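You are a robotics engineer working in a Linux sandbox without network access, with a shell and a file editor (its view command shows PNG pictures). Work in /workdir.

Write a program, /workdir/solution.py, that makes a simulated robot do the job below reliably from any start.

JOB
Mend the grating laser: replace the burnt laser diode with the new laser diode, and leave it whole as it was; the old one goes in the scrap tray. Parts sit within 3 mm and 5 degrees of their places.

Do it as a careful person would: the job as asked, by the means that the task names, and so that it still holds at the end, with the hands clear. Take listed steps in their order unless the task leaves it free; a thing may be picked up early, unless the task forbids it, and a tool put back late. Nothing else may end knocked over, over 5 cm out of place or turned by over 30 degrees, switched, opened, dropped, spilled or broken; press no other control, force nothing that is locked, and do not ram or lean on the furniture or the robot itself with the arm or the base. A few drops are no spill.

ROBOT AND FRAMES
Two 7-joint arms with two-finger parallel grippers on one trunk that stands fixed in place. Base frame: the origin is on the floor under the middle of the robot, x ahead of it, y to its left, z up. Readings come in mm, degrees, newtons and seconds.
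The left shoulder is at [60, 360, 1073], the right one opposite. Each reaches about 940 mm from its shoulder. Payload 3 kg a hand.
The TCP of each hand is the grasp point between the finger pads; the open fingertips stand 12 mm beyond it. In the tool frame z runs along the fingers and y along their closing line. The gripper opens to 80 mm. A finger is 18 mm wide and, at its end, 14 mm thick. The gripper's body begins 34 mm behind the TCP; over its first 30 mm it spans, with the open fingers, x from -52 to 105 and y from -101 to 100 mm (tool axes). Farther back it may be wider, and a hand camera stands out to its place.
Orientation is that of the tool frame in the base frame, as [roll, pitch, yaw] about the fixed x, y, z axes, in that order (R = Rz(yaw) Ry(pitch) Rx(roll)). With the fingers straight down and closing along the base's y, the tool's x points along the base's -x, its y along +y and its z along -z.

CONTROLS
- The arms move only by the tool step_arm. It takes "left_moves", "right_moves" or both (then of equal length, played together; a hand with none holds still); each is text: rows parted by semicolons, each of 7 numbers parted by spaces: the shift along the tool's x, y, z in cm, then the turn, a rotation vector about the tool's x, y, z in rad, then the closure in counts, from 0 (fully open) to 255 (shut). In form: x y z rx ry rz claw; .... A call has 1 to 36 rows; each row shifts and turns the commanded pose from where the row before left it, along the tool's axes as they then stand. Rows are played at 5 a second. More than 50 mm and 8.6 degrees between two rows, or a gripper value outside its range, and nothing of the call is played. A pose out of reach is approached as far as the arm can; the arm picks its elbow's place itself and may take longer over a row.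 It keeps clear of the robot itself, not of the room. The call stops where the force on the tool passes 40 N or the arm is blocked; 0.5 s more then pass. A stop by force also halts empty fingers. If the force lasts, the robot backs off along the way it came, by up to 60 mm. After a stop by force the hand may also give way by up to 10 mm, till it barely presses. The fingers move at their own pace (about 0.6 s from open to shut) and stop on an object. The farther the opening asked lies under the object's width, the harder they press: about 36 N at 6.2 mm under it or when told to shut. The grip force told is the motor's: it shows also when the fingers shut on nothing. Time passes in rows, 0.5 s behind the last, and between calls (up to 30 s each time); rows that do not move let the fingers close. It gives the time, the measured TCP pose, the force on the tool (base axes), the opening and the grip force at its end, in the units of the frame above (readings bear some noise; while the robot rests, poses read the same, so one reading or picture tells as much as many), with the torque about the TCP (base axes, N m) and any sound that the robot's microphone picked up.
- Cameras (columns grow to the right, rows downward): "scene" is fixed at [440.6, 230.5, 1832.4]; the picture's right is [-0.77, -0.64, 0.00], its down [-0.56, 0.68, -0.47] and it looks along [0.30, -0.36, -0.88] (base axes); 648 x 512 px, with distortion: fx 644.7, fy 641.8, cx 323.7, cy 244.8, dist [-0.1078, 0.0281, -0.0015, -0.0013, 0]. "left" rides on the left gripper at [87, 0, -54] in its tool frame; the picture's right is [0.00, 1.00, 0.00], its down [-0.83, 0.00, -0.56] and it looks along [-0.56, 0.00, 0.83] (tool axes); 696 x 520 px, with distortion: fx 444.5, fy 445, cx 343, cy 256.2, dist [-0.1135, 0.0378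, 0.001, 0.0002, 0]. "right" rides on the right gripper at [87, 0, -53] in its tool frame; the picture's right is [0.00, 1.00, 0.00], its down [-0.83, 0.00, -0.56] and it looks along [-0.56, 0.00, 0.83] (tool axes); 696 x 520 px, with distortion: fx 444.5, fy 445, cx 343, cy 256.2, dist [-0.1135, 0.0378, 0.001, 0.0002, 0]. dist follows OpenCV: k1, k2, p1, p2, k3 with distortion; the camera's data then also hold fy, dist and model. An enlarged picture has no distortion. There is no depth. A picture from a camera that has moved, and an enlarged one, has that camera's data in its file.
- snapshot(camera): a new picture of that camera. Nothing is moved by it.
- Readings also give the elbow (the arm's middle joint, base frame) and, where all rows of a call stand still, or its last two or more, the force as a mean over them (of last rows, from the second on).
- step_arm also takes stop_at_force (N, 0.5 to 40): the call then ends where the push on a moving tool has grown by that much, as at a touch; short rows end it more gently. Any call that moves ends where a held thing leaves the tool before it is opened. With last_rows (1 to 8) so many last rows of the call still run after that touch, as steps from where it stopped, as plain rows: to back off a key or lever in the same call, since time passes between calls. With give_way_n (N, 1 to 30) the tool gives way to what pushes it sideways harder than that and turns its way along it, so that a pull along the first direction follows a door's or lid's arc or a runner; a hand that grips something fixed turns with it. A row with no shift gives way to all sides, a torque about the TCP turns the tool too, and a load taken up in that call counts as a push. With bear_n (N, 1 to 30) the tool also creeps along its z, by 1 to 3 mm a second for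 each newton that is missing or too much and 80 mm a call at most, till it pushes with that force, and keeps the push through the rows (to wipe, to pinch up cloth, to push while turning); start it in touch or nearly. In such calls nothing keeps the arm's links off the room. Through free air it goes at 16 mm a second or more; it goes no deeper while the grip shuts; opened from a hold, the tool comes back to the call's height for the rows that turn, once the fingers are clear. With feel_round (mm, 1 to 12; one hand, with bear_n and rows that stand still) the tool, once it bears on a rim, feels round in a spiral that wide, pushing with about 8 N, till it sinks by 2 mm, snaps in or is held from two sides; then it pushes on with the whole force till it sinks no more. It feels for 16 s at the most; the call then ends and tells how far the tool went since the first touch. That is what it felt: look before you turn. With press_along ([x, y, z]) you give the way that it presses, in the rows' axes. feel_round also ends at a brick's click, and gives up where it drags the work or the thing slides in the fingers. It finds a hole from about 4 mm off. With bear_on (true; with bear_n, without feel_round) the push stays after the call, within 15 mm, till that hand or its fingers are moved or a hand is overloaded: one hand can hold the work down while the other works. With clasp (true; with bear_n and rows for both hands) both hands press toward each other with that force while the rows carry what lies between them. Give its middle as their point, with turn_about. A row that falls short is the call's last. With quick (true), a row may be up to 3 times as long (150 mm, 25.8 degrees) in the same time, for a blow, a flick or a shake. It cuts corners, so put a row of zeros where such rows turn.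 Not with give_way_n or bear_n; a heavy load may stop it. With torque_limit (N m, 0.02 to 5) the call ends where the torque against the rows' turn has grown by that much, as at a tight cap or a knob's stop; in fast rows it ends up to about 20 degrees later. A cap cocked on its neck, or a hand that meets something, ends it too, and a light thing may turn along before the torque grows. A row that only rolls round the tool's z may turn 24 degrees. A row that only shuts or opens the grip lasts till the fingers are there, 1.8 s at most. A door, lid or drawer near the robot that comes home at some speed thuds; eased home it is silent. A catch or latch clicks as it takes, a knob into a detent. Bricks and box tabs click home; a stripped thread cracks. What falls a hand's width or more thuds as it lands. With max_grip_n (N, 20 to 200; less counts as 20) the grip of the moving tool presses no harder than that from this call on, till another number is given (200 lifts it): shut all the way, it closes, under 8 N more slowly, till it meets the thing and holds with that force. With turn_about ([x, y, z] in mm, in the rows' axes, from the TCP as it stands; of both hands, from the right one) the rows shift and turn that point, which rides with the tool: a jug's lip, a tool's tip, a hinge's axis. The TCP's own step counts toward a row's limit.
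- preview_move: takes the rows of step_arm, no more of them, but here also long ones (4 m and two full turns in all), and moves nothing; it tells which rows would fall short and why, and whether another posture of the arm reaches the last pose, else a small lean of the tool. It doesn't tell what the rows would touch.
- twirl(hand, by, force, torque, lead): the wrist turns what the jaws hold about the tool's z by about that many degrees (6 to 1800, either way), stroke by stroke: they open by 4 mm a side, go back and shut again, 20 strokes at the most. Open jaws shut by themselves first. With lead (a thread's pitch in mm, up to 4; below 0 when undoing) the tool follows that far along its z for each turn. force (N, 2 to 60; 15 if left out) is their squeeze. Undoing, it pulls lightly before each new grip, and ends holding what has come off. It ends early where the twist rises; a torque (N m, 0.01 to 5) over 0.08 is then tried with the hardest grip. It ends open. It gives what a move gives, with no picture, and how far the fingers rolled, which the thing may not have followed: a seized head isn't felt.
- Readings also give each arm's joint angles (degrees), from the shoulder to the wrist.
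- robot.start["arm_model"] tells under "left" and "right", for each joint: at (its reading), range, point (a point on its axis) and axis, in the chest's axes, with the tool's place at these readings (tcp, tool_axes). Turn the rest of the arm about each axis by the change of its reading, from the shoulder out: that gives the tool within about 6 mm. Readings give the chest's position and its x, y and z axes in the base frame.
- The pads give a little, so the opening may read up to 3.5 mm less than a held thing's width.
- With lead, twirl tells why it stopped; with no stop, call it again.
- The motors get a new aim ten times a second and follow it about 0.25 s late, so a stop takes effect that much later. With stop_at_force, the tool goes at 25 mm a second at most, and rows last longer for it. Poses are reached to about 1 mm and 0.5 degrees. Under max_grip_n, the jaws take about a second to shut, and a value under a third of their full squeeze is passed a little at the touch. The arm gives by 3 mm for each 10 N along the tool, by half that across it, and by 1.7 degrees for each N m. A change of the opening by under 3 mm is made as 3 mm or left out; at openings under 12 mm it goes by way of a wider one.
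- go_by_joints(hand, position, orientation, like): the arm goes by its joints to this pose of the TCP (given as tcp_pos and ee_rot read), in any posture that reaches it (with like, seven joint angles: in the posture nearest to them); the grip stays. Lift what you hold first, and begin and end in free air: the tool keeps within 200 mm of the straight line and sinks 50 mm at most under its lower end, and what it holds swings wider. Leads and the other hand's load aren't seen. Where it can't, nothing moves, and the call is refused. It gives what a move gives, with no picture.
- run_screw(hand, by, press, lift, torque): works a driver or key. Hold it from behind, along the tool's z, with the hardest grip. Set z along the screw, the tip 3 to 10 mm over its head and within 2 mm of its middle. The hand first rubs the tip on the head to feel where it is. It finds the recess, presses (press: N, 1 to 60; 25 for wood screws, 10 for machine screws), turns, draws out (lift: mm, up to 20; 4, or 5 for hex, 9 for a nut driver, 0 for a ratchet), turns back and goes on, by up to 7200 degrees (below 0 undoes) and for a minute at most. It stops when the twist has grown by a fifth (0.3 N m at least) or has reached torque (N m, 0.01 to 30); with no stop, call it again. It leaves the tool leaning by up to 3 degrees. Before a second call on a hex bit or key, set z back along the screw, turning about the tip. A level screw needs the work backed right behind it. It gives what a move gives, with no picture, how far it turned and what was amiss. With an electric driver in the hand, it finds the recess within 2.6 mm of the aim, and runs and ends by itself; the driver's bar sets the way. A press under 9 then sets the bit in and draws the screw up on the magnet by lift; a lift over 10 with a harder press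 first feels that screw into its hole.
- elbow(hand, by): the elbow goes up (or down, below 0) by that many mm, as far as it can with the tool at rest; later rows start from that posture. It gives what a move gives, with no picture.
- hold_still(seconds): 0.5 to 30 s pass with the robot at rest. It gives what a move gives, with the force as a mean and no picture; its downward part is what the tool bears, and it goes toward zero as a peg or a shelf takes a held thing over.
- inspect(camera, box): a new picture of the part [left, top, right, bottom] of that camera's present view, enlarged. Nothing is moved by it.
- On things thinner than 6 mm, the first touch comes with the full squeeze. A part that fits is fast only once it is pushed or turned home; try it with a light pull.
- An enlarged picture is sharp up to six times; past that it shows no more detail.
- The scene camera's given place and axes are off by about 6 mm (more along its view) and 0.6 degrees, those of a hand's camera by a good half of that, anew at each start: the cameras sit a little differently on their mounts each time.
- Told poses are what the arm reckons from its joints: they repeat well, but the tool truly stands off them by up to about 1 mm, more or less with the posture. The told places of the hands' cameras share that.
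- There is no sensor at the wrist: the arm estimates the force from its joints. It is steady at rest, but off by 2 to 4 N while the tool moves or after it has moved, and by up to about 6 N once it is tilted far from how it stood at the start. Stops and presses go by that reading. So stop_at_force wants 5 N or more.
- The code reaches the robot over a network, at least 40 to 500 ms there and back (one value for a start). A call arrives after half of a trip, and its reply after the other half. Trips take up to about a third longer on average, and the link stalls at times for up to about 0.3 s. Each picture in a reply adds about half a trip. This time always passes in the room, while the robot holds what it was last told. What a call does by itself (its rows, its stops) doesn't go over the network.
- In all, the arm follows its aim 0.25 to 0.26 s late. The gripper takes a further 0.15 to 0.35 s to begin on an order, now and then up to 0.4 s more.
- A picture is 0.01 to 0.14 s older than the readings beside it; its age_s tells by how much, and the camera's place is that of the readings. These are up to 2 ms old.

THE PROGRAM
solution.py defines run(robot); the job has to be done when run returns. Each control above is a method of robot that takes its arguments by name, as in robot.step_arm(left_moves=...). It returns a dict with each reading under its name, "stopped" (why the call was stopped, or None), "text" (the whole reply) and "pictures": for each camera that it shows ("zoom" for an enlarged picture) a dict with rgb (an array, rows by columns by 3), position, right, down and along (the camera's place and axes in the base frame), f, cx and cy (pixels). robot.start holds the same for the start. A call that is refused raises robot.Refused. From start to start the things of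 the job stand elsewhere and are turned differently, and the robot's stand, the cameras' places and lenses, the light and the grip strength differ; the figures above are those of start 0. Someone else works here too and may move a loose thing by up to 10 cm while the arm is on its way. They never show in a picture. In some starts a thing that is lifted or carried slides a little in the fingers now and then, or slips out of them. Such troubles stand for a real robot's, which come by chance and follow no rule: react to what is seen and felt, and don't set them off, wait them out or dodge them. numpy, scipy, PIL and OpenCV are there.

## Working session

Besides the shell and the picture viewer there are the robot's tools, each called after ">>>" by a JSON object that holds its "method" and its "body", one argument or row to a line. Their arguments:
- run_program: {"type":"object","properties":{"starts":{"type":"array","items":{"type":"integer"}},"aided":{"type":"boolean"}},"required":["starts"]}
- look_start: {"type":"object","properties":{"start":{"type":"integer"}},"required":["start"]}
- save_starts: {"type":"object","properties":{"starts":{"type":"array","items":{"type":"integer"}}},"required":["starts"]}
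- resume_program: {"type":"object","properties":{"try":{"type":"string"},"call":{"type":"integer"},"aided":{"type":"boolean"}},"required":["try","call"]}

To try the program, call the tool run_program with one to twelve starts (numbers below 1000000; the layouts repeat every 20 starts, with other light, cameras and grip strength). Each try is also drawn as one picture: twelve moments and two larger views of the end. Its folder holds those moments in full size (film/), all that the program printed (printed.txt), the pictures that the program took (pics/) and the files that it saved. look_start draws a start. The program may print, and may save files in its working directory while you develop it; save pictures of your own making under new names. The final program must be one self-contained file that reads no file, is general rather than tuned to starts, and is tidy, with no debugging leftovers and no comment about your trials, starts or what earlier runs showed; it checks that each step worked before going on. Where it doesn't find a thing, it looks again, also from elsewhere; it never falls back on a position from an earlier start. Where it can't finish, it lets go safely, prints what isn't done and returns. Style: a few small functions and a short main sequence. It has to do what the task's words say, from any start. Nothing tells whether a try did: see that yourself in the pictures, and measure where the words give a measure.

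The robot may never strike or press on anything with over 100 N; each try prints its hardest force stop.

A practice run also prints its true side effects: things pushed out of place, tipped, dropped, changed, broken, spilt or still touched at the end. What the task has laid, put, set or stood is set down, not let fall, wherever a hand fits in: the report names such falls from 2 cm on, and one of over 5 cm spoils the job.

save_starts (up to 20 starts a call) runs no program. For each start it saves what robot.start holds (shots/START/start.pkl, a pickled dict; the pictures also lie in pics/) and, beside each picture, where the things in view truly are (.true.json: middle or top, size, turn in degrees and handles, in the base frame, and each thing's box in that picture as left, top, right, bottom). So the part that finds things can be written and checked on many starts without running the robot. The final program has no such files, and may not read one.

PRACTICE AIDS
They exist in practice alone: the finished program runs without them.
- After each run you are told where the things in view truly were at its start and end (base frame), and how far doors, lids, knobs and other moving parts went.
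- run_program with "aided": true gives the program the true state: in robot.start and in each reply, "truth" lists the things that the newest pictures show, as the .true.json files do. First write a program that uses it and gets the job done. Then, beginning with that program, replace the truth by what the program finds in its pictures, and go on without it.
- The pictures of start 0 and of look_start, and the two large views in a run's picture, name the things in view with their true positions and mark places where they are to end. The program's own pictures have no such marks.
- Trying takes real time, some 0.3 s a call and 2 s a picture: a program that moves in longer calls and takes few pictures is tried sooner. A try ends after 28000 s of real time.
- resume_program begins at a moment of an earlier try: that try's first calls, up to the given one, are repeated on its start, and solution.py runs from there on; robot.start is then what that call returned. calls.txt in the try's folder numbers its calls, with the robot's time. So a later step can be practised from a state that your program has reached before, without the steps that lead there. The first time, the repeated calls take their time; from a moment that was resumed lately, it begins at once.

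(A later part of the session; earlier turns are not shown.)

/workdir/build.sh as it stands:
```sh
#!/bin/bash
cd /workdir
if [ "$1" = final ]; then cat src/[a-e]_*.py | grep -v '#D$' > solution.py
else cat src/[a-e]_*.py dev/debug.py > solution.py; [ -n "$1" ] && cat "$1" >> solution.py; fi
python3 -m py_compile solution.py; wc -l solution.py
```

```bash
cd /workdir; cat dev/debug.py dev/offplan.py dev/vis.py dev/mont.py
```

```text
# ================= dev only
import pickle, traceback, time
np.set_printoptions(precision=1, suppress=True, linewidth=220)
_LOG, _TRUTH, _SHOTS, _N = [], {}, [], [0]
_out = open('debug.txt', 'w')
_NAMES = {'hood': 'laser hood', 'laser': 'grating laser', 'scrap tray': 'scrap tray', 'diode holder': 'diode holder', 'new diode': 'new laser diode', 'burnt diode': 'burnt laser diode'}
def show(T):
    return f'{T[:3, 3]} yaw {np.degrees(np.arctan2(-T[0, 1], T[1, 1])):.1f} z {np.round(T[:3, 2], 3).tolist()}'
def note(*a, shot=None):
    extra = ''
    if shot:
        pic, thing, T = shot
        t = _TRUTH.get(_NAMES[thing.name])
        if t and T is not None:
            mid = {'hood': [0, 0, 38.5], 'laser': [0, 0, 25], 'scrap tray': [0, 0, 11], 'diode holder': [0, 0, 9]}.get(thing.name, [0, 0, -5])
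            extra = f'  ERR {apply(T, mid) - t["centre"]} tyaw {t["yaw"]} tilt {t["tilt"]}'
        im = np.clip(pic.rgb[:, :, ::-1] * 1.2, 0, 255).astype(np.uint8).copy()
        if T is not None:
            for c, own, n in outline(pic, thing.model, T):
                for q in pic.project(apply(T, own)): cv2.circle(im, tuple(np.round(q).astype(int)), 1, (0, 255, 0), -1)
        name = f'shot{len(_SHOTS):03d}'
        cv2.putText(im, ' '.join(map(str, a))[:44], (5, 510), 0, .8, (255, 255, 0), 2)
        cv2.imwrite(name + '.jpg', im); extra += ' ' + name
        _SHOTS.append(dict(call=_N[0], data=pic.data, white=pic.white, offset=pic.offset, name=thing.name, T=T, truth=t, note=str(a)))
    print(f'[{_N[0]}]', *a, extra, file=_out, flush=True)
_init = Picture.__init__
def _keep(self, data, white=None, offset=(0, 0, 0)):
    _init(self, data, white, offset); self.data, self.offset = data, offset
Picture.__init__ = _keep
class _Spy:
    def __init__(s, robot): s.robot, s.start, s.Refused = robot, robot.start, robot.Refused
    def __getattr__(s, name):
        def call(**k):
            r = getattr(s.robot, name)(**k); _N[0] += 1
            for x in r.get('truth') or []: _TRUTH[x['name']] = x
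            if name == 'step_arm':
                h = 'left' if 'left_moves' in k else 'right'
                more = [x for x in r['text'].split('\n') if x.startswith('heard')]
                print(f'    <{_N[0]}> {h[0]} t {r["t"]} n {k[h + "_moves"].count(";") + 1}', np.array(r[h + '_tcp_pos']), np.array(r[h + '_ee_rot']), 'F', np.array(r[h + '_force']), 'w', r[h + '_grip_width'], 'J', np.round(r[h + '_joint angles']).astype(int),
                      {a: b for a, b in k.items() if 'moves' not in a and a != 'press_along'} or '', r['stopped'] or '', *more, file=_out, flush=True)
            if name == 'preview_move' and 'every row is in reach' not in r['text']: note('PREVIEW', r['text'][:400])
            return r
        return call
_run = run
def run(robot):
    try: _run(_Spy(robot))
    except Exception as e:
        print(traceback.format_exc(), file=_out, flush=True); print('CRASH', repr(e)[:200])
    finally: pickle.dump(_SHOTS, open('shots.pkl', 'wb'))
exec(open('/workdir/dev/vis.py').read())
np.set_printoptions(precision=0)
VERB[0]=False
def place(arm,st,w=80):
    arm.station=np.array(st,float); arm.T=tool(st); arm.width=w
def setup(st):
    rb=Fake(st); b=Bench(rb); Tr=truth(st); P=lambda n,z:pose([*Tr[n]['centre'][:2],z],Tr[n]['yaw']) if n in Tr else None
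    b.laser.pose=P('grating laser',870); b.hood.pose=b.laser.pose@pose((0,0,24)); b.tray.pose=P('scrap tray',870); b.holder.pose=P('diode holder',870)
    b.centre=b.laser.pose[:3,3]-(50,0,0)
    for a in b.arms: place(a,b.lookout(a))
    ly=b.laser.pose[1,3]
    b.roughness=lambda T,r: 0.02 if T[1,3]<ly-100 else .3
    if 'ball driver' in Tr:
        b.clutter=apply(P('ball driver',870),shell([[(-85,-15),(-11,11),(20,24)]]))
    return b,Tr
LAST=[None]
def note(*a,shot=None):
    if a[0] in('way','hold'): LAST[0]=a
def desc(w): return 'NONE' if not w else f'{w[0].side[0]} e{LAST[0][3]} y{w[3][3]:.0f} l{w[3][4]:.0f} o{w[2]}'
def hold(b,arm):
    b.travel=lambda *a:1/0
    try: hold_down(b,arm)
    except (ZeroDivisionError,Trouble): pass
    a=LAST[0]; return f'{a[1][0]} e{a[2]} y{a[3][3]:.0f} l{a[3][4]:.0f} {apply(inv(b.laser.pose),a[3][:3])[:2]}'
if __name__=='__main__':
  for st in map(int,sys.argv[1:]) if sys.argv[1:] else range(20):
    t=time.time(); b,Tr=setup(st); d=Tr['new laser diode']
    D=[pose([*d['centre'][:2],870],d['yaw']+e)@LYING@pose((0,0,5)) for e in (90,-90)]; b.new.pose=D[0]
    spots=hood_spots(b); w=b.plan(b.hood,HOOD_GRIPS,ways_to_face(b,b.hood),spots); out=f'{st:2} hood {desc(w)}'
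    seat=b.hood.pose
    b.hood.pose=b.best(w[0],spots,w[1],30,b.obstacles(w[0],b.hood),b.hood)[2] if w else spots[0][0]
    b.burnt.pose=b.laser.pose@SOCKET
    w=b.plan(b.burnt,SLANTED_GRIPS,ways_to_face(b,b.burnt),tray_spots(b)); out+=f' | burnt {desc(w)}'
    if w:
        place(w[0],w[3],15); w[0].load=b.burnt; out+=' hold '+hold(b,b.other(w[0])); place(w[0],b.lookout(w[0])); w[0].load=None
    b.burnt.pose=None
    for T in D:
        b.new.pose=T; w=b.plan(b.new,SLANTED_GRIPS,ways_to_face(b,b.new),all_round(b.laser.pose@SOCKET))
        if w: out+=f' | direct {desc(w)}'
        else:
            sp=regrip_spots(b); w=b.plan(b.new,FLAT_GRIPS,ways_to_face(b,b.new),sp); out+=f' | stage({len(sp)}) {desc(w)}'
    print(out,f'{time.time()-t:.0f}s',flush=True)
import sys, pickle, glob, json, time
for _f in sorted(glob.glob('/workdir/src/[a-e]_*.py')): exec(open(_f).read())
sys.path.insert(0,'/workdir/dev')
from mont import mont
np.set_printoptions(precision=2,suppress=True,linewidth=200)
def draw(pic,model,T,crop=None,up=1,gain=1.3,reach=3,im=None):
    if im is None:
        im=np.clip(pic.rgb[:,:,::-1]*gain,0,255).astype(np.uint8).copy()
        im=cv2.resize(im,None,fx=up,fy=up,interpolation=cv2.INTER_CUBIC)
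    f=lambda q:tuple(np.round((q+.5)*up-.5).astype(int))
    allp=[]
    for c,own,n in outline(pic,model,T):
        for q in pic.project(apply(T,own)): cv2.circle(im,f(q),1,(0,255,0),-1); allp.append(f(q))
    if reach:
      for row in match(pic,model,T,reach)[0]: cv2.circle(im,f(row[3:5]),1,(255,0,255),-1)
    if crop and allp:
        a=np.maximum(np.min(allp,0)-crop,0); b=np.max(allp,0)+crop; im=im[a[1]:b[1],a[0]:b[0]]
    return im
def thing(r,name):
    for x in r['truth']:
        if x['name']==name: return x
class Fake:
    def __init__(s,st): s.start=pickle.load(open(f'/workdir/shots/{st}/start.pkl','rb'))
    def snapshot(s,camera): return s.start
    def preview_move(s,**k): return {'text':'every row is in reach'}
def truth(st):
    T={}
    for c in ('left','right','scene'):
        for x in json.load(open(f'/workdir/shots/{st}/pics/000_{c}.true.json'))['things']: T[x['name']]=x
    return T
def yaw_of(T): return np.degrees(np.arctan2(T[1,0],T[0,0]))
def show(T): return f'{T[:3, 3]} yaw {np.degrees(np.arctan2(-T[0, 1], T[1, 1])):.1f} z {np.round(T[:3, 2], 3).tolist()}'
VERB=[True]
def note(*a,shot=None):
    if VERB[0]: print('    ',*a)
import sys, cv2, numpy as np, glob, os
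def mont(files, out, cols=3, w=640, h=480):
    ims=[]
    for f in files:
        im=cv2.imread(f) if isinstance(f,str) else f
        s=min(w/im.shape[1],h/im.shape[0]); im=cv2.resize(im,None,fx=s,fy=s,interpolation=cv2.INTER_AREA if s<1 else cv2.INTER_CUBIC)
        c=np.zeros((h,w,3),np.uint8); c[:im.shape[0],:im.shape[1]]=im
        if isinstance(f,str):
            p=f.split('/'); cv2.putText(c,(p[-3][:16]+' ' if len(p)>2 else '')+p[-1][:-4],(5,16),0,.5,(0,255,0),1)
        ims.append(c)
    while len(ims)%cols: ims.append(np.zeros((h,w,3),np.uint8))
    cv2.imwrite(out,np.vstack([np.hstack(ims[i:i+cols]) for i in range(0,len(ims),cols)]))
if __name__=='__main__':
    out,cols,w=sys.argv[1],int(sys.argv[2]),int(sys.argv[3])
    mont(sys.argv[4:],out,cols,w,w*3//4)
```

View /workdir/start0/pics/000_scene.png

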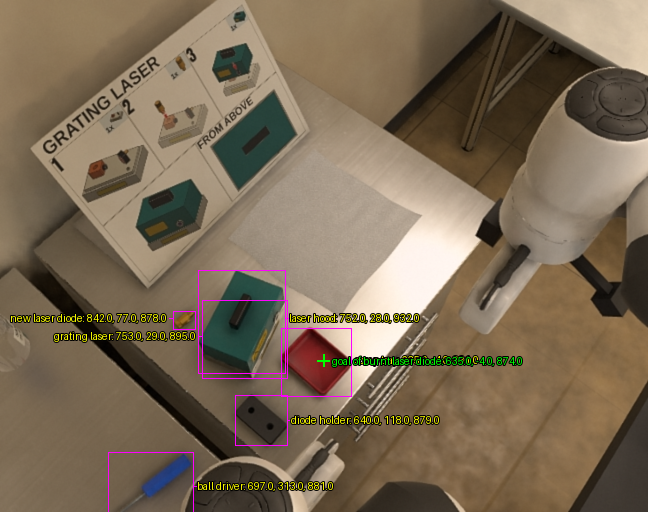

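```bash
cd /workdir; ls runs runs/*/ | head -80; python3 dev/offplan.py 2>&1 | tail -25
```

```text
runs:
002_start0
003_start0
004_start0
005_start1
006_start1
007_start12
007_start2
007_start5
007_start6
008_start12
009_start2
009_start3
009_start4

runs/002_start0/:
calls.txt
film
film.png
pics
printed.txt
solution.py

runs/003_start0/:
calls.txt
film
film.png
pics
printed.txt
solution.py

runs/004_start0/:
calls.txt
film
film.png
pics
printed.txt
solution.py

runs/005_start1/:
calls.txt
film
film.png
log.pkl
pics
printed.txt
solution.py

runs/006_start1/:
calls.txt
film
film.png
log.pkl
pics
printed.txt
solution.py

runs/007_start12/:
calls.txt
film
film.png
log.pkl
pics
printed.txt
solution.py

runs/007_start2/:
calls.txt
film
film.png
log.pkl
pics
printed.txt
solution.py

runs/007_start5/:
calls.txt
film
film.png
log.pkl
 0 hood l e10.5 y-72 l32 o32 | burnt l e7.3 y-72 l50 o25 hold r e0.3 y108 l20 [4. 0.] | stage(62) l e-1.5 y-187 l-15 o44 | stage(62) l e-1.5 y-187 l-15 o44 5s
 1 hood r e12.5 y93 l-0 o32 | burnt l e10.4 y-42 l44 o25 hold r e-3.3 y123 l32 [ -0. -18.] | stage(90) l e13.1 y-217 l-0 o25 | stage(90) l e13.1 y-37 l-0 o25 6s
 2 hood r e12.5 y59 l-0 o32 | burnt r e10.5 y14 l44 o25 hold l e-24.1 y-166 l-40 [-28. -26.] | direct r e5.6 y99 l-40 o25 | stage(82) r e10.1 y-6 l-0 o44 4s
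 3 hood l e8.3 y-77 l32 o32 | burnt r e10.4 y58 l44 o25 hold l e-7.0 y-107 l32 [-28.  26.] | stage(71) l e10.3 y14 l-0 o25 | direct l e11.7 y-151 l-40 o25 5s
 4 hood r e12.5 y65 l-0 o32 | burnt l e10.4 y-40 l44 o25 hold r e-2.7 y125 l20 [ 0. 18.] | direct l e3.1 y38 l-40 o25 | stage(125) l e10.1 y-52 l-0 o44 5s
 5 hood r e12.5 y101 l-0 o32 | burnt l e5.6 y-64 l44 o25 hold r e0.7 y131 l20 [ 0. 18.] | stage(64) r e13.0 y8 l-0 o25 | stage(64) r e12.2 y8 l15 o25 6s
 6 hood r e11.8 y85 l15 o32 | burnt r e9.2 y40 l50 o25 hold l e-8.4 y70 l-40 [-53.   0.] | direct l e-1.3 y-194 l-40 o25 | stage(77) NONE 3s
 7 hood r e11.3 y94 l25 o32 | burnt l e10.4 y-71 l44 o25 hold r e0.3 y94 l20 [4. 0.] | stage(34) NONE | stage(34) NONE 4s
 8 hood r e11.3 y88 l25 o32 | burnt l e10.4 y-62 l44 o25 hold r e-3.3 y118 l32 [ -0. -18.] | direct l e11.6 y-197 l-40 o25 | stage(74) l e9.4 y-32 l15 o25 4s
 9 hood r e10.9 y86 l32 o32 | burnt r e10.5 y-19 l44 o25 hold l e-22.7 y-199 l20 [-42. -26.] | stage(83) l e13.1 y-53 l-0 o25 | stage(83) l e13.0 y-53 l-0 o25 6s
10 hood r e11.8 y33 l15 o32 | burnt r e10.4 y78 l44 o25 hold l e-1.4 y-72 l32 [-42. -26.] | stage(105) l e13.1 y-173 l-0 o25 | direct l e0.9 y22 l-40 o25 4s
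11 hood r e11.3 y83 l25 o32 | burnt l e10.5 y-37 l44 o25 hold r e-8.2 y113 l32 [4. 0.] | stage(166) r e10.1 y-22 l-0 o44 | direct l e2.0 y-112 l-46 o25 4s
12 hood r e11.8 y105 l15 o32 | burnt l e10.4 y-45 l44 o25 hold r e-3.0 y120 l20 [ 0. 18.] | stage(76) r e7.2 y-12 l-0 o44 | stage(76) r e7.2 y-12 l-0 o44 5s
13 hood l e10.5 y-90 l32 o32 | burnt l e7.9 y-45 l50 o25 hold r e-4.5 y105 l32 [4. 0.] | stage(75) l e1.3 y-52 l-0 o44 | stage(75) l e5.7 y-52 l-0 o44 6s
14 hood r e7.6 y122 l-40 o32 | burnt l e7.9 y-73 l50 o25 hold r e2.1 y92 l20 [  0. -18.] | stage(116) l e13.1 y7 l-0 o25 | stage(116) l e13.1 y-173 l-0 o25 6s
15 hood r e11.8 y93 l15 o32 | burnt l e10.4 y-42 l44 o25 hold r e-3.3 y123 l32 [  0. -18.] | stage(62) l e2.4 y-50 l-0 o44 | stage(62) r e10.0 y10 l-0 o25 6s
16 hood r e12.5 y87 l-0 o32 | burnt l e10.4 y-33 l44 o25 hold r e-3.2 y132 l20 [ 0. 18.] | stage(77) l e12.3 y50 l-15 o25 | direct l e3.2 y65 l-40 o25 5s
17 hood r e11.8 y81 l15 o32 | burnt l e10.4 y-39 l44 o25 hold r e-7.4 y126 l32 [  0. -18.] | stage(86) NONE | stage(86) NONE 4s
18 hood r e11.8 y36 l15 o32 | burnt l e10.3 y-39 l44 o25 hold r e-8.6 y111 l32 [-0. 18.] | direct l e0.6 y-151 l-40 o25 | stage(33) r e7.1 y104 l-0 o44 3s
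19 hood l e10.5 y-90 l32 o32 | burnt l e10.4 y-45 l44 o25 hold r e-9.3 y105 l32 [  0. -18.] | stage(154) l e13.1 y-12 l-0 o25 | stage(154) l e13.1 y-192 l-0 o25 5s
```

```bash
cd /workdir; ./build.sh
```

```text
932 solution.py
```

>>> {"method": "run_program", "body": {
  "starts": [14,5],
  "aided": true
}}

```text
start 14: the program ran to its end; ended at 135 s after 71 calls; force stops 0; side effects: ecdl burnt is still touched; picture: runs/010_start14/film.png
truly, at the start (base frame, mm): grating laser middle [759.0, -26.0, 895.0], turned -58.0 degrees; laser hood middle [757.0, -27.0, 932.0], turned -58.0 degrees; new laser diode middle [658.0, 96.0, 878.0], turned -83.0 degrees; ecdl scrap top [570.0, -26.0, 874.0], turned 31.0 degrees; ball driver middle [647.0, 263.0, 881.0], turned 80.0 degrees; diode holder middle [590.0, 68.0, 879.0], turned -90.0 degrees; white lint-free cloth middle [732.0, -248.0, 871.0], its own corners [[615.0, -379.0, 874.0], [854.0, -367.0, 871.0], [844.0, -125.0, 871.0], [605.0, -137.0, 871.0]], 100% lying open; scrap tray middle [570.0, -26.0, 881.0], turned 31.0 degrees; cap middle [970.0, 250.0, 999.0], turned 0.0 degrees; lab bottle middle [970.0, 250.0, 938.0], turned 0.0 degrees
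truly, at the end (base frame, mm): grating laser middle [759.0, -26.0, 895.0], turned -58.0 degrees; laser hood middle [755.0, -256.0, 909.0], turned -58.0 degrees; new laser diode middle [658.0, 96.0, 878.0], turned -83.0 degrees; burnt laser diode middle [743.0, 0.0, 924.0], turned -58.0 degrees; ecdl scrap top [570.0, -26.0, 874.0], turned 31.0 degrees; diode holder middle [590.0, 68.0, 879.0], turned -90.0 degrees; scrap tray middle [570.0, -26.0, 881.0], turned 31.0 degrees; white lint-free cloth middle [732.0, -248.0, 870.0], its own corners [[615.0, -379.0, 874.0], [854.0, -367.0, 871.0], [844.0, -125.0, 871.0], [605.0, -137.0, 871.0]], 100% lying open; top tool cabinet drawer middle [732.0, -190.0, 744.0], slid to 0.0 (shut 0.0, open 445.0); ball driver middle [647.0, 263.0, 881.0], turned 80.0 degrees; laser leaflet middle [984.0, -116.0, 1003.0], turned -90.0 degrees; lab bottle middle [970.0, 250.0, 938.0], turned 0.0 degrees; cap middle [970.0, 250.0, 999.0], turned 0.0 degrees
truly, parts that move: top tool cabinet drawer slides from 0 (shut) to 445 (open) mm: 0 at the start, 0 to 0 on the way, 0 at the end; second tool cabinet drawer slides from 0 (shut) to 445 (open) mm: 0 at the start, 0 to 0 on the way, 0 at the end
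CRASH Trouble('the fingertips missed the laser')

start 5: the program ran to its end; ended at 105 s after 77 calls; force stops 0; side effects: ecdl base is still touched; ecdl burnt is still touched; picture: runs/010_start5/film.png
truly, at the start (base frame, mm): grating laser middle [741.0, -136.0, 895.0], turned -79.0 degrees; laser hood middle [739.0, -137.0, 932.0], turned -79.0 degrees; new laser diode middle [670.0, -4.0, 878.0], turned 98.0 degrees; ecdl scrap top [611.0, -111.0, 874.0], turned 2.0 degrees; ball driver middle [647.0, 163.0, 881.0], turned 80.0 degrees; white lint-free cloth middle [732.0, -348.0, 871.0], its own corners [[615.0, -479.0, 874.0], [854.0, -467.0, 871.0], [844.0, -225.0, 871.0], [605.0, -237.0, 871.0]], 100% lying open; diode holder middle [618.0, -34.0, 879.0], turned -80.0 degrees; scrap tray middle [611.0, -111.0, 881.0], turned 2.0 degrees; cap middle [970.0, 150.0, 999.0], turned 0.0 degrees; lab bottle middle [970.0, 150.0, 938.0], turned 0.0 degrees; top tool cabinet drawer middle [732.0, -290.0, 744.0], slid to 0.0 (shut 0.0, open 445.0); laser leaflet middle [973.0, -279.0, 1003.0], turned -92.0 degrees
truly, at the end (base frame, mm): grating laser middle [741.0, -136.0, 895.0], turned -79.0 degrees; laser hood middle [748.0, -346.0, 909.0], turned -79.0 degrees; new laser diode middle [670.0, -4.0, 878.0], turned 98.0 degrees; burnt laser diode middle [735.0, -107.0, 924.0], turned -79.0 degrees; ecdl scrap top [611.0, -111.0, 874.0], turned 2.0 degrees; scrap tray middle [611.0, -111.0, 881.0], turned 2.0 degrees; diode holder middle [618.0, -34.0, 879.0], turned -80.0 degrees; white lint-free cloth middle [732.0, -348.0, 871.0], its own corners [[615.0, -479.0, 874.0], [854.0, -467.0, 871.0], [844.0, -225.0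, 871.0], [605.0, -237.0, 871.0]], 100% lying open; top tool cabinet drawer middle [732.0, -290.0, 744.0], slid to 0.0 (shut 0.0, open 445.0); ball driver middle [647.0, 163.0, 881.0], turned 80.0 degrees; laser leaflet middle [973.0, -279.0, 1003.0], turned -92.0 degrees; lab bottle middle [970.0, 150.0, 938.0], turned 0.0 degrees; second tool cabinet drawer middle [732.0, -290.0, 609.0], slid to 0.0 (shut 0.0, open 445.0); cap middle [970.0, 150.0, 999.0], turned 0.0 degrees
truly, parts that move: top tool cabinet drawer slides from 0 (shut) to 445 (open) mm: 0 at the start, 0 to 0 on the way, 0 at the end; second tool cabinet drawer slides from 0 (shut) to 445 (open) mm: 0 at the start, 0 to 0 on the way, 0 at the end
CRASH Trouble('the fingertips missed the laser')
```

```bash
cd /workdir; cut -c1-230 runs/010_start14/debug.txt
```

```text
[0] STEP survey 
    <1> r t 1.5 n 3 [ 598.9 -248.3 1170.5] [-180.    0.  180.] F [0. 0. 0.] w 80.0 J [  7  -2   5 106   0  76  12]  
    <2> r t 4.9 n 12 [ 489.5 -229.7 1199.2] [-179.8    8.  -137.9] F [ 0.   0.3 -0.7] w 80.0 J [ 13 -25   2 127   5  70 -28]  
    <3> r t 6.6 n 3 [ 490.6 -230.1 1200.4] [ 179.8    7.8 -138. ] F [ 0.1  0.6 -0.2] w 80.0 J [ 13 -24   2 126   5  71 -28]  
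    <4> r t 8.2 n 3 [ 489.5 -230.1 1200.4] [-180.     8.4 -138. ] F [ 0.3 -0.2 -0.4] w 80.0 J [ 13 -25   2 127   5  70 -29]  
    <5> l t 10.0 n 3 [ 628.6  206.7 1139. ] [-180.    0.  180.] F [0.3 0.7 0.4] w 80.0 J [ 10   5   6 102   0  73  15]  
    <6> l t 13.4 n 12 [ 490.   229.7 1199.9] [-180.     8.1  137.9] F [ 0.4 -0.9 -0.7] w 80.0 J [ 13 -25   2 127   5  71 -28]  
[7] pads right 0.93 [ 2.8 -2.1 -1.4] 
[8] pads left 0.69 [ 1.5 -1.  -2. ] 
[10] look right hood 0.87 0.70 [757.  -25.5 893.4] yaw -58.2 z [0.016, 0.019, 1.0]   ERR [ 0.6  2.2 -0.1] tyaw -58.0 tilt 0 shot000
    <11> r t 18.9 n 3 [ 490.  -230.4 1200.3] [-180.     8.4 -138. ] F [ 0.2 -1.1 -0.4] w 80.0 J [ 13 -25   2 127   5  70 -29]  
    <12> r t 21.2 n 6 [ 497.1 -254.9 1199.8] [-179.8    8.  -137.9] F [-0.5 -0.3 -1.5] w 80.0 J [ 12 -24   0 127   4  71 -31]  
    <13> r t 22.9 n 3 [ 496.9 -255.9 1198.7] [ 179.8    7.8 -138. ] F [ 0.2 -0.5 -1. ] w 80.0 J [ 12 -24   0 127   4  71 -31]  
    <14> r t 24.6 n 3 [ 497.3 -255.  1199.6] [ 179.8    7.8 -138. ] F [ 0.  -0.5 -1. ] w 80.0 J [ 12 -24   0 126   4  71 -31]  
    <15> l t 26.2 n 3 [ 489.9  229.8 1199.9] [-180.     8.1  137.9] F [ 0.5 -0.4 -0.2] w 80.0 J [ 13 -25   2 127   5  71 -28]  
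    <16> l t 28.5 n 6 [ 497.3  204.5 1199.5] [-180.     8.2  137.9] F [ 0.6  0.9 -0.2] w 80.0 J [ 14 -22   4 125   5  70 -26]  
[18] look right scrap tray 0.72 0.71 [569.9 -23.5 867.9] yaw 31.8 z [0.0, 0.0, 1.0]   ERR [-0.1  2.5 -2.1] tyaw 31.0 tilt 0 shot001
[18] look right diode holder NOT SEEN [np.float64(0.22), np.float64(0.19), np.float64(0.19)]  shot002
[19] look right new diode 0.53 0.99 [650.9  95.8 877.8] yaw -172.5 z [-0.991, -0.131, 0.0]   ERR [-2.1  0.4 -0.2] tyaw -83.0 tilt 90 shot003
[21] look left diode holder 1.00 0.82 [589.7  66.9 869.1] yaw 90.5 z [0.0, 0.0, 1.0]   ERR [-0.3 -1.1 -0.9] tyaw -90.0 tilt 0 shot004
[21] STEP open_laser 
[21] way hood right 5.3 [758.2 -24.1 968.4 123.  -40.4   1.8] 32 9 
    <23> r t 37.1 n 3 [ 497.3 -255.1 1199.4] [ 180.     7.9 -138.3] F [ 0.4 -0.4 -1. ] w 80.0 J [ 12 -24   0 127   4  71 -31]  
    <24> r t 42.3 n 20 [ 757.7  -24.2 1029.6] [178.2 -40.3 -57. ] F [0.9 2.7 0.1] w 80.0 J [ 33  50   4  53 -44  84 -79]  
    <25> r t 44.0 n 3 [ 758.8  -23.3 1028.6] [178.3 -40.3 -57. ] F [ 1.   2.3 -0.1] w 80.0 J [ 33  51   4  52 -44  84 -79]  
    <26> r t 45.6 n 3 [ 758.5  -24.8 1027.9] [178.7 -40.6 -57.3] F [ 0.5  2.  -0.2] w 80.0 J [ 33  50   4  54 -44  83 -78]  
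[27] look right hood 0.96 0.95 [759.1 -25.7 892.7] yaw -58.0 z [-0.001, 0.008, 1.0]   ERR [ 2.1  1.6 -0.8] tyaw -58.0 tilt 0 shot005
    <28> r t 48.7 n 1 [ 758.5  -24.8 1027.8] [178.7 -40.6 -57.3] F [ 0.6  1.9 -0.3] w 31.5 J [ 33  50   4  54 -44  83 -78]  
    <29> r t 50.5 n 4 [758.6 -25.  989.4] [179.3 -40.3 -57.7] F [ 1.3  1.4 -0.3] w 31.5 J [ 32  51   4  58 -44  79 -75]  
    <30> r t 53.4 n 9 [759.1 -25.2 967.6] [179.7 -40.7 -58. ] F [1.  0.7 0.6] w 31.5 J [ 32  52   4  59 -45  77 -73] {'stop_at_force': 7} 
    <31> r t 55.1 n 1 [758.9 -25.5 968.3] [179.8 -40.7 -57.6] F [ 0.  -0.3  1.9] w 13.9 J [ 32  52   4  60 -45  76 -73]  
[31] take hood short -0.1 width 13.9 
[32] grip hood 0.63 [-0.   0.   0.7] yaw -0.0 z [-0.007, 0.0, 1.0]   ERR [ 1.   1.7 -1.1] tyaw -58.0 tilt 0 shot006
    <33> r t 57.8 n 5 [759.4 -25.9 979.2] [179.6 -40.7 -57.4] F [ 1.5  0.6 -1.3] w 13.9 J [ 32  51   4  59 -45  77 -74]  
    <34> r t 59.6 n 4 [ 758.7  -25.5 1028.1] [179.8 -40.6 -57.9] F [ 1.   1.6 -2.6] w 14.1 J [ 33  49   4  56 -44  82 -77]  
    <35> r t 61.3 n 3 [ 759.9  -26.3 1027.5] [179.8 -40.6 -57.4] F [ 0.9  0.9 -2.5] w 14.1 J [ 32  49   4  56 -44  81 -78]  
    <36> r t 63.0 n 3 [ 759.2  -25.9 1026.6] [179.8 -40.6 -57.4] F [ 0.6  1.1 -2.4] w 14.1 J [ 32  49   4  56 -44  81 -77]  
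[36] carry hood 12.7 [ 756.9 -256.8  944.3  121.8  -39.6    0. ] 
    <37> r t 66.8 n 14 [ 756.1 -257.3  975. ] [179.5 -39.8 -57.9] F [ 1.2  1.1 -3.2] w 14.1 J [ 16  29  -1  97 -50  53 -76]  
    <38> r t 68.5 n 3 [ 756.8 -256.8  974.7] [180.  -39.5 -58.2] F [ 1.3  1.3 -2.6] w 14.1 J [ 16  29  -1  97 -49  53 -76]  
[39] grip hood 0.83 [-0.6  0.  -0.5] yaw -0.0 z [0.014, -0.0, 1.0]   ERR [ 1.6  1.1 -1.2] tyaw -58.0 tilt 1 shot007
    <40> r t 71.0 n 3 [ 756.9 -256.6  953.5] [-179.6  -40.4  -58.5] F [ 0.9  0.8 -3.7] w 14.1 J [ 17  31  -2  97 -51  51 -73]  
    <41> r t 73.4 n 7 [ 756.2 -255.5  944.9] [179.9 -40.7 -58.2] F [ 0.2  0.8 -3.9] w 14.1 J [ 17  32  -2  97 -52  51 -72] {'stop_at_force': 6} stopped in row 7 (right hand): the force on the tool changed by as much as was asked; 
[41] lay hood short 7.1 
    <42> r t 75.4 n 1 [ 756.3 -255.4  945. ] [-180.   -40.7  -58.2] F [-0.3  0.9 -1.6] w 23.0 J [ 17  32  -2  97 -52  51 -72]  
    <43> r t 77.6 n 5 [ 756.9 -256.1  989. ] [179.9 -40.6 -58.1] F [ 0.4  1.3 -0.4] w 23.0 J [ 16  28  -1  97 -50  54 -76]  
    <44> r t 79.2 n 3 [ 756.9 -256.   989.3] [180.  -40.7 -58.2] F [ 0.4  1.4 -0.3] w 23.0 J [ 17  28  -1  97 -50  54 -76]  
    <45> r t 84.3 n 20 [ 498.2 -256.3 1200.6] [ 179.7    8.  -137.9] F [ 0.9  0.  -0.4] w 80.0 J [ 10 -24   2 126   5  71 -32]  
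    <46> r t 86.0 n 3 [ 497.2 -256.1 1199.6] [ 179.7    8.  -137.9] F [ 0.6 -0.1  0. ] w 80.0 J [ 10 -24   2 127   5  71 -32]  
    <47> r t 87.6 n 3 [ 496.8 -255.1 1199.4] [-179.7    8.  -138.2] F [ 0.3 -0.6 -0.3] w 80.0 J [ 10 -25   2 127   5  71 -32]  
[49] look right laser 0.87 0.77 [758.5 -23.9 868.9] yaw -58.5 z [0.016, 0.019, 1.0]   ERR [-0.2  2.5 -1.1] tyaw -58.0 tilt 0 shot008
[49] seat [ 2.4 -0.9 24.5] yaw 0.7 z [-0.012, -0.021, 1.0] 
[49] STEP scrap_burnt_diode 
[51] look right scrap tray 0.87 0.71 [570.2 -22.3 866.8] yaw 31.6 z [0.0, 0.0, 1.0]   ERR [ 0.2  3.7 -3.2] tyaw 31.0 tilt 0 shot009
[53] look right burnt diode 0.57 0.71 [743.8   2.8 927.2] yaw -57.6 z [0.016, 0.019, 1.0]   ERR [ 0.7  2.7 -1.8] tyaw -58.0 tilt 0 shot010
[53] way burnt diode left 7.9 [741.3  11.  932.1 -71.   50.4  -2.1] 25 6 
    <55> l t 97.2 n 3 [ 497.3  204.5 1199.5] [-180.     8.1  137.9] F [-0.2  0.1 -0.7] w 80.0 J [ 14 -22   4 125   5  70 -26]  
    <56> l t 102.1 n 19 [741.1  11.2 992.6] [-177.8   50.6  109.1] F [ 1.2 -0.6 -0.9] w 80.0 J [ 13  34  12  93  62  36 -97]  
    <57> l t 103.7 n 3 [742.1  10.7 991.7] [-178.3   50.2  108.7] F [-0.2 -0.9 -0.9] w 80.0 J [ 13  34  12  93  61  36 -97]  
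    <58> l t 105.4 n 3 [741.   11.2 992.6] [-177.8   50.6  109.1] F [ 0.3 -0.4 -0.6] w 80.0 J [ 13  34  12  93  62  36 -97]  
[60] look left burnt diode 0.73 0.65 [741.5   0.4 927.7] yaw -56.2 z [0.015, 0.019, 1.0]   ERR [-1.6  0.3 -1.3] tyaw -58.0 tilt 0 shot011
    <61> l t 109.8 n 1 [741.   11.2 992.6] [-177.8   50.6  109.1] F [ 0.2 -0.3 -0.5] w 25.4 J [ 13  34  12  93  62  36 -97]  
    <62> l t 111.6 n 4 [738.6   8.8 953.8] [-177.7   50.5  110.5] F [ 0.  -0.4 -0.3] w 25.4 J [  12   37   14   94   65   32 -101]  
    <63> l t 113.3 n 3 [738.6   8.7 955. ] [-177.7   50.5  110.5] F [-0.2 -0.2 -1.2] w 25.4 J [  12   36   14   94   65   32 -101]  
    <64> l t 116.2 n 9 [739.    8.2 932.9] [-178.2   50.2  110.2] F [ 1.  -1.4 -0.3] w 25.4 J [  12   39   14   93   66   31 -103] {'stop_at_force': 7} 
    <65> l t 117.8 n 1 [739.5   8.5 933.2] [-178.3   50.2  110.1] F [ 2.7  0.6 -0.2] w 15.0 J [  12   39   14   93   66   31 -103]  
[65] take burnt diode short 0.3 width 15.0 
[65] hold right 2.1 [743.8 -32.5 914.6  91.2  18.9   1. ] 
    <66> r t 120.9 n 3 [ 496.8 -255.2 1199.4] [-179.7    8.  -138.2] F [ 0.7 -0.9  0.3] w 80.0 J [ 10 -25   2 127   5  71 -32]  
    <67> r t 126.9 n 21 [744.1 -32.1 959.2] [178.9  19.  -88.7] F [ 0.1 -1.5  0.1] w 0.0 J [ 15  42   9  76  14  58 -77]  
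    <68> r t 128.6 n 3 [743.7 -33.3 960.5] [178.9  19.  -88.7] F [ 0.1 -1.4  0.1] w 0.0 J [ 15  42   9  76  14  58 -77]  
    <69> r t 130.3 n 3 [743.1 -31.9 959.1] [179.4  18.8 -89. ] F [ 0.8 -2.2  0.1] w 0.0 J [ 16  41   9  77  14  56 -76]  
    <70> r t 132.1 n 4 [744.4 -32.4 926.6] [178.9  19.  -88.7] F [ 0.4 -0.6 -1.5] w 0.0 J [ 15  44  10  77  14  54 -78]  
    <71> r t 134.4 n 8 [744.5 -32.8 919.2] [178.9  19.  -88.7] F [ 0.2 -1.  -0.2] w 0.0 J [ 15  45  10  77  14  54 -78] {'stop_at_force': 7} stopped in row 6 (right hand): the force on the tool changed by as much as was asked; the
Traceback (most recent call last):
  File "solution.py", line 929, in run
    try: _run(_Spy(robot))
         ~~~~^^^^^^^^^^^^^
  File "solution.py", line 880, in run
    step(bench)
    ~~~~^^^^^^^
  File "solution.py", line 815, in scrap_burnt_diode
    pull_out(bench, arm)
    ~~~~~~~~^^^^^^^^^^^^
  File "solution.py", line 755, in pull_out
    hold_down(bench, helper)
    ~~~~~~~~~^^^^^^^^^^^^^^^
  File "solution.py", line 749, in hold_down
    raise Trouble('the fingertips missed the laser')
<run_path>.Trouble: the fingertips missed the laser
```

```bash
cd /workdir; tail -25 runs/010_start5/debug.txt | cut -c1-260
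```

```text
    <70> r t 91.5 n 3 [ 475.8 -367.5 1198.4] [-179.8    7.8 -138.1] F [ 0.5 -1.1 -0.8] w 79.9 J [  1 -30  -3 131   4  73 -45]  
    <71> r t 97.1 n 21 [ 738.6 -136.9  958.4] [-180.    20.1  -78.7] F [ 0.6 -0.6  0. ] w 0.0 J [ 11  36   4  85  21  60 -98]  
    <72> r t 98.3 n 3 [ 739.2 -138.2  958.5] [-180.    20.1  -78.7] F [ 0.3 -0.1  0. ] w 0.0 J [ 11  36   4  85  21  60 -98]  
    <73> r t 99.6 n 3 [ 739.2 -138.1  958.7] [-180.    20.1  -79.2] F [ 0.8  0.4 -0.2] w 0.0 J [ 11  36   4  85  21  60 -98]  
    <74> r t 101.0 n 4 [ 739.9 -139.5  924.1] [-180.    20.1  -78.7] F [0.2 0.2 0.9] w 0.0 J [ 10  38   4  86  21  57 -99]  
    <75> r t 102.2 n 3 [ 740.1 -138.4  925.5] [179.8  19.6 -79.3] F [ 0.1 -1.1  1. ] w 0.0 J [ 11  38   4  86  20  57 -98]  
    <76> r t 103.5 n 3 [ 739.5 -138.8  925.4] [180.   20.1 -78.7] F [-0.9 -0.9 -0.6] w 0.0 J [ 10  38   4  86  21  57 -99]  
    <77> r t 105.1 n 9 [ 739.3 -138.9  921.3] [180.   20.1 -78.7] F [-1.1 -0.3  0.9] w 0.0 J [ 10  38   5  86  21  56 -99] {'stop_at_force': 7} stopped in row 5 (right hand): the force on the tool changed by as much as was asked; the commanded pose now lies on
Traceback (most recent call last):
  File "solution.py", line 929, in run
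    try: _run(_Spy(robot))
         ~~~~^^^^^^^^^^^^^
  File "solution.py", line 880, in run
    step(bench)
    ~~~~^^^^^^^
  File "solution.py", line 815, in scrap_burnt_diode
    pull_out(bench, arm)
    ~~~~~~~~^^^^^^^^^^^^
  File "solution.py", line 755, in pull_out
    hold_down(bench, helper)
    ~~~~~~~~~^^^^^^^^^^^^^^^
  File "solution.py", line 749, in hold_down
    raise Trouble('the fingertips missed the laser')
<run_path>.Trouble: the fingertips missed the laser
```

View /workdir/runs/010_start14/film.png

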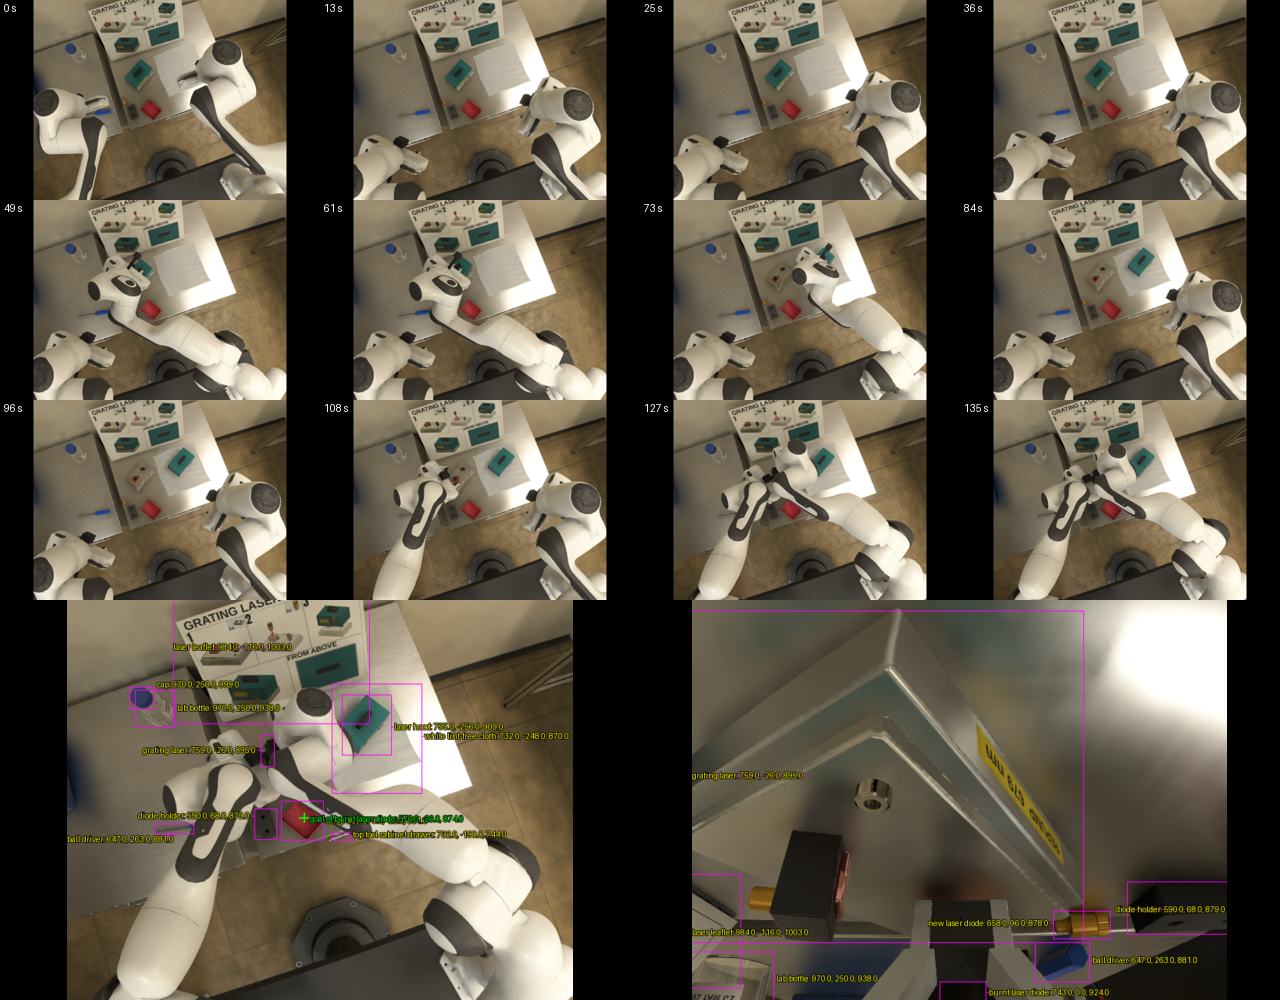

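```bash
cd /workdir; ls runs/010_start5/film runs/010_start5/pics | head -40; grep -n "hold\|way burnt\|look.*laser" runs/010_start5/debug.txt; tail -3 runs/010_start5/calls.txt | cut -c1-600; python3 dev/mont.py /tmp/m.png 3 500 runs/010_start14/shot008.jpg runs/010_start14/shot010.jpg runs/010_start14/shot011.jpg runs/010_start5/shot008.jpg runs/010_start5/shot010.jpg runs/010_start5/shot011.jpg
```

```text
runs/010_start5/film:
00_0s.png
01_11s.png
02_16s.png
03_31s.png
04_42s.png
05_48s.png
06_59s.png
07_65s.png
08_77s.png
09_89s.png
10_97s.png
11_105s.png

runs/010_start5/pics:
000_left.json
000_left.png
000_right.json
000_right.png
000_scene.json
000_scene.png
006_right.json
006_right.png
007_left.json
007_left.png
008_right.json
008_right.png
009_zoom.json
009_zoom.png
018_right.json
018_right.png
019_zoom.json
019_zoom.png
020_zoom.json
020_zoom.png
021_zoom.json
021_zoom.png
023_zoom.json
023_zoom.png
024_zoom.json
16:[17] look right diode holder 0.32 0.32 [452.3 154.4 868.3] yaw -2.8 z [0.0, 0.0, 1.0]   ERR [-165.7  188.4   -1.7] tyaw -80.0 tilt 0 shot002
17:[17] look right diode holder NOT SEEN [np.float64(0.32), np.float64(0.09), 0]  shot003
22:[22] look left diode holder 1.00 0.95 [618.3 -32.8 868.4] yaw 100.2 z [0.0, 0.0, 1.0]   ERR [ 0.3  1.2 -1.6] tyaw -80.0 tilt 0 shot008
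56:[53] look right laser 0.84 0.75 [ 738.8 -134.7  867.9] yaw -78.9 z [0.0, 0.0, 1.0]   ERR [-2.2  1.3 -2.1] tyaw -79.0 tilt 0 shot013
61:[57] way burnt diode left 5.6 [729.9 -97.4 931.3 -63.8  44.    0. ] 25 6 
73:[69] hold right 0.3 [ 739.6 -138.6  913.2  101.1   20.     0. ] 
93:    hold_down(bench, helper)
95:  File "solution.py", line 749, in hold_down
75 102.2 s step_arm
76 103.5 s step_arm
77 105.1 s step_arm
```

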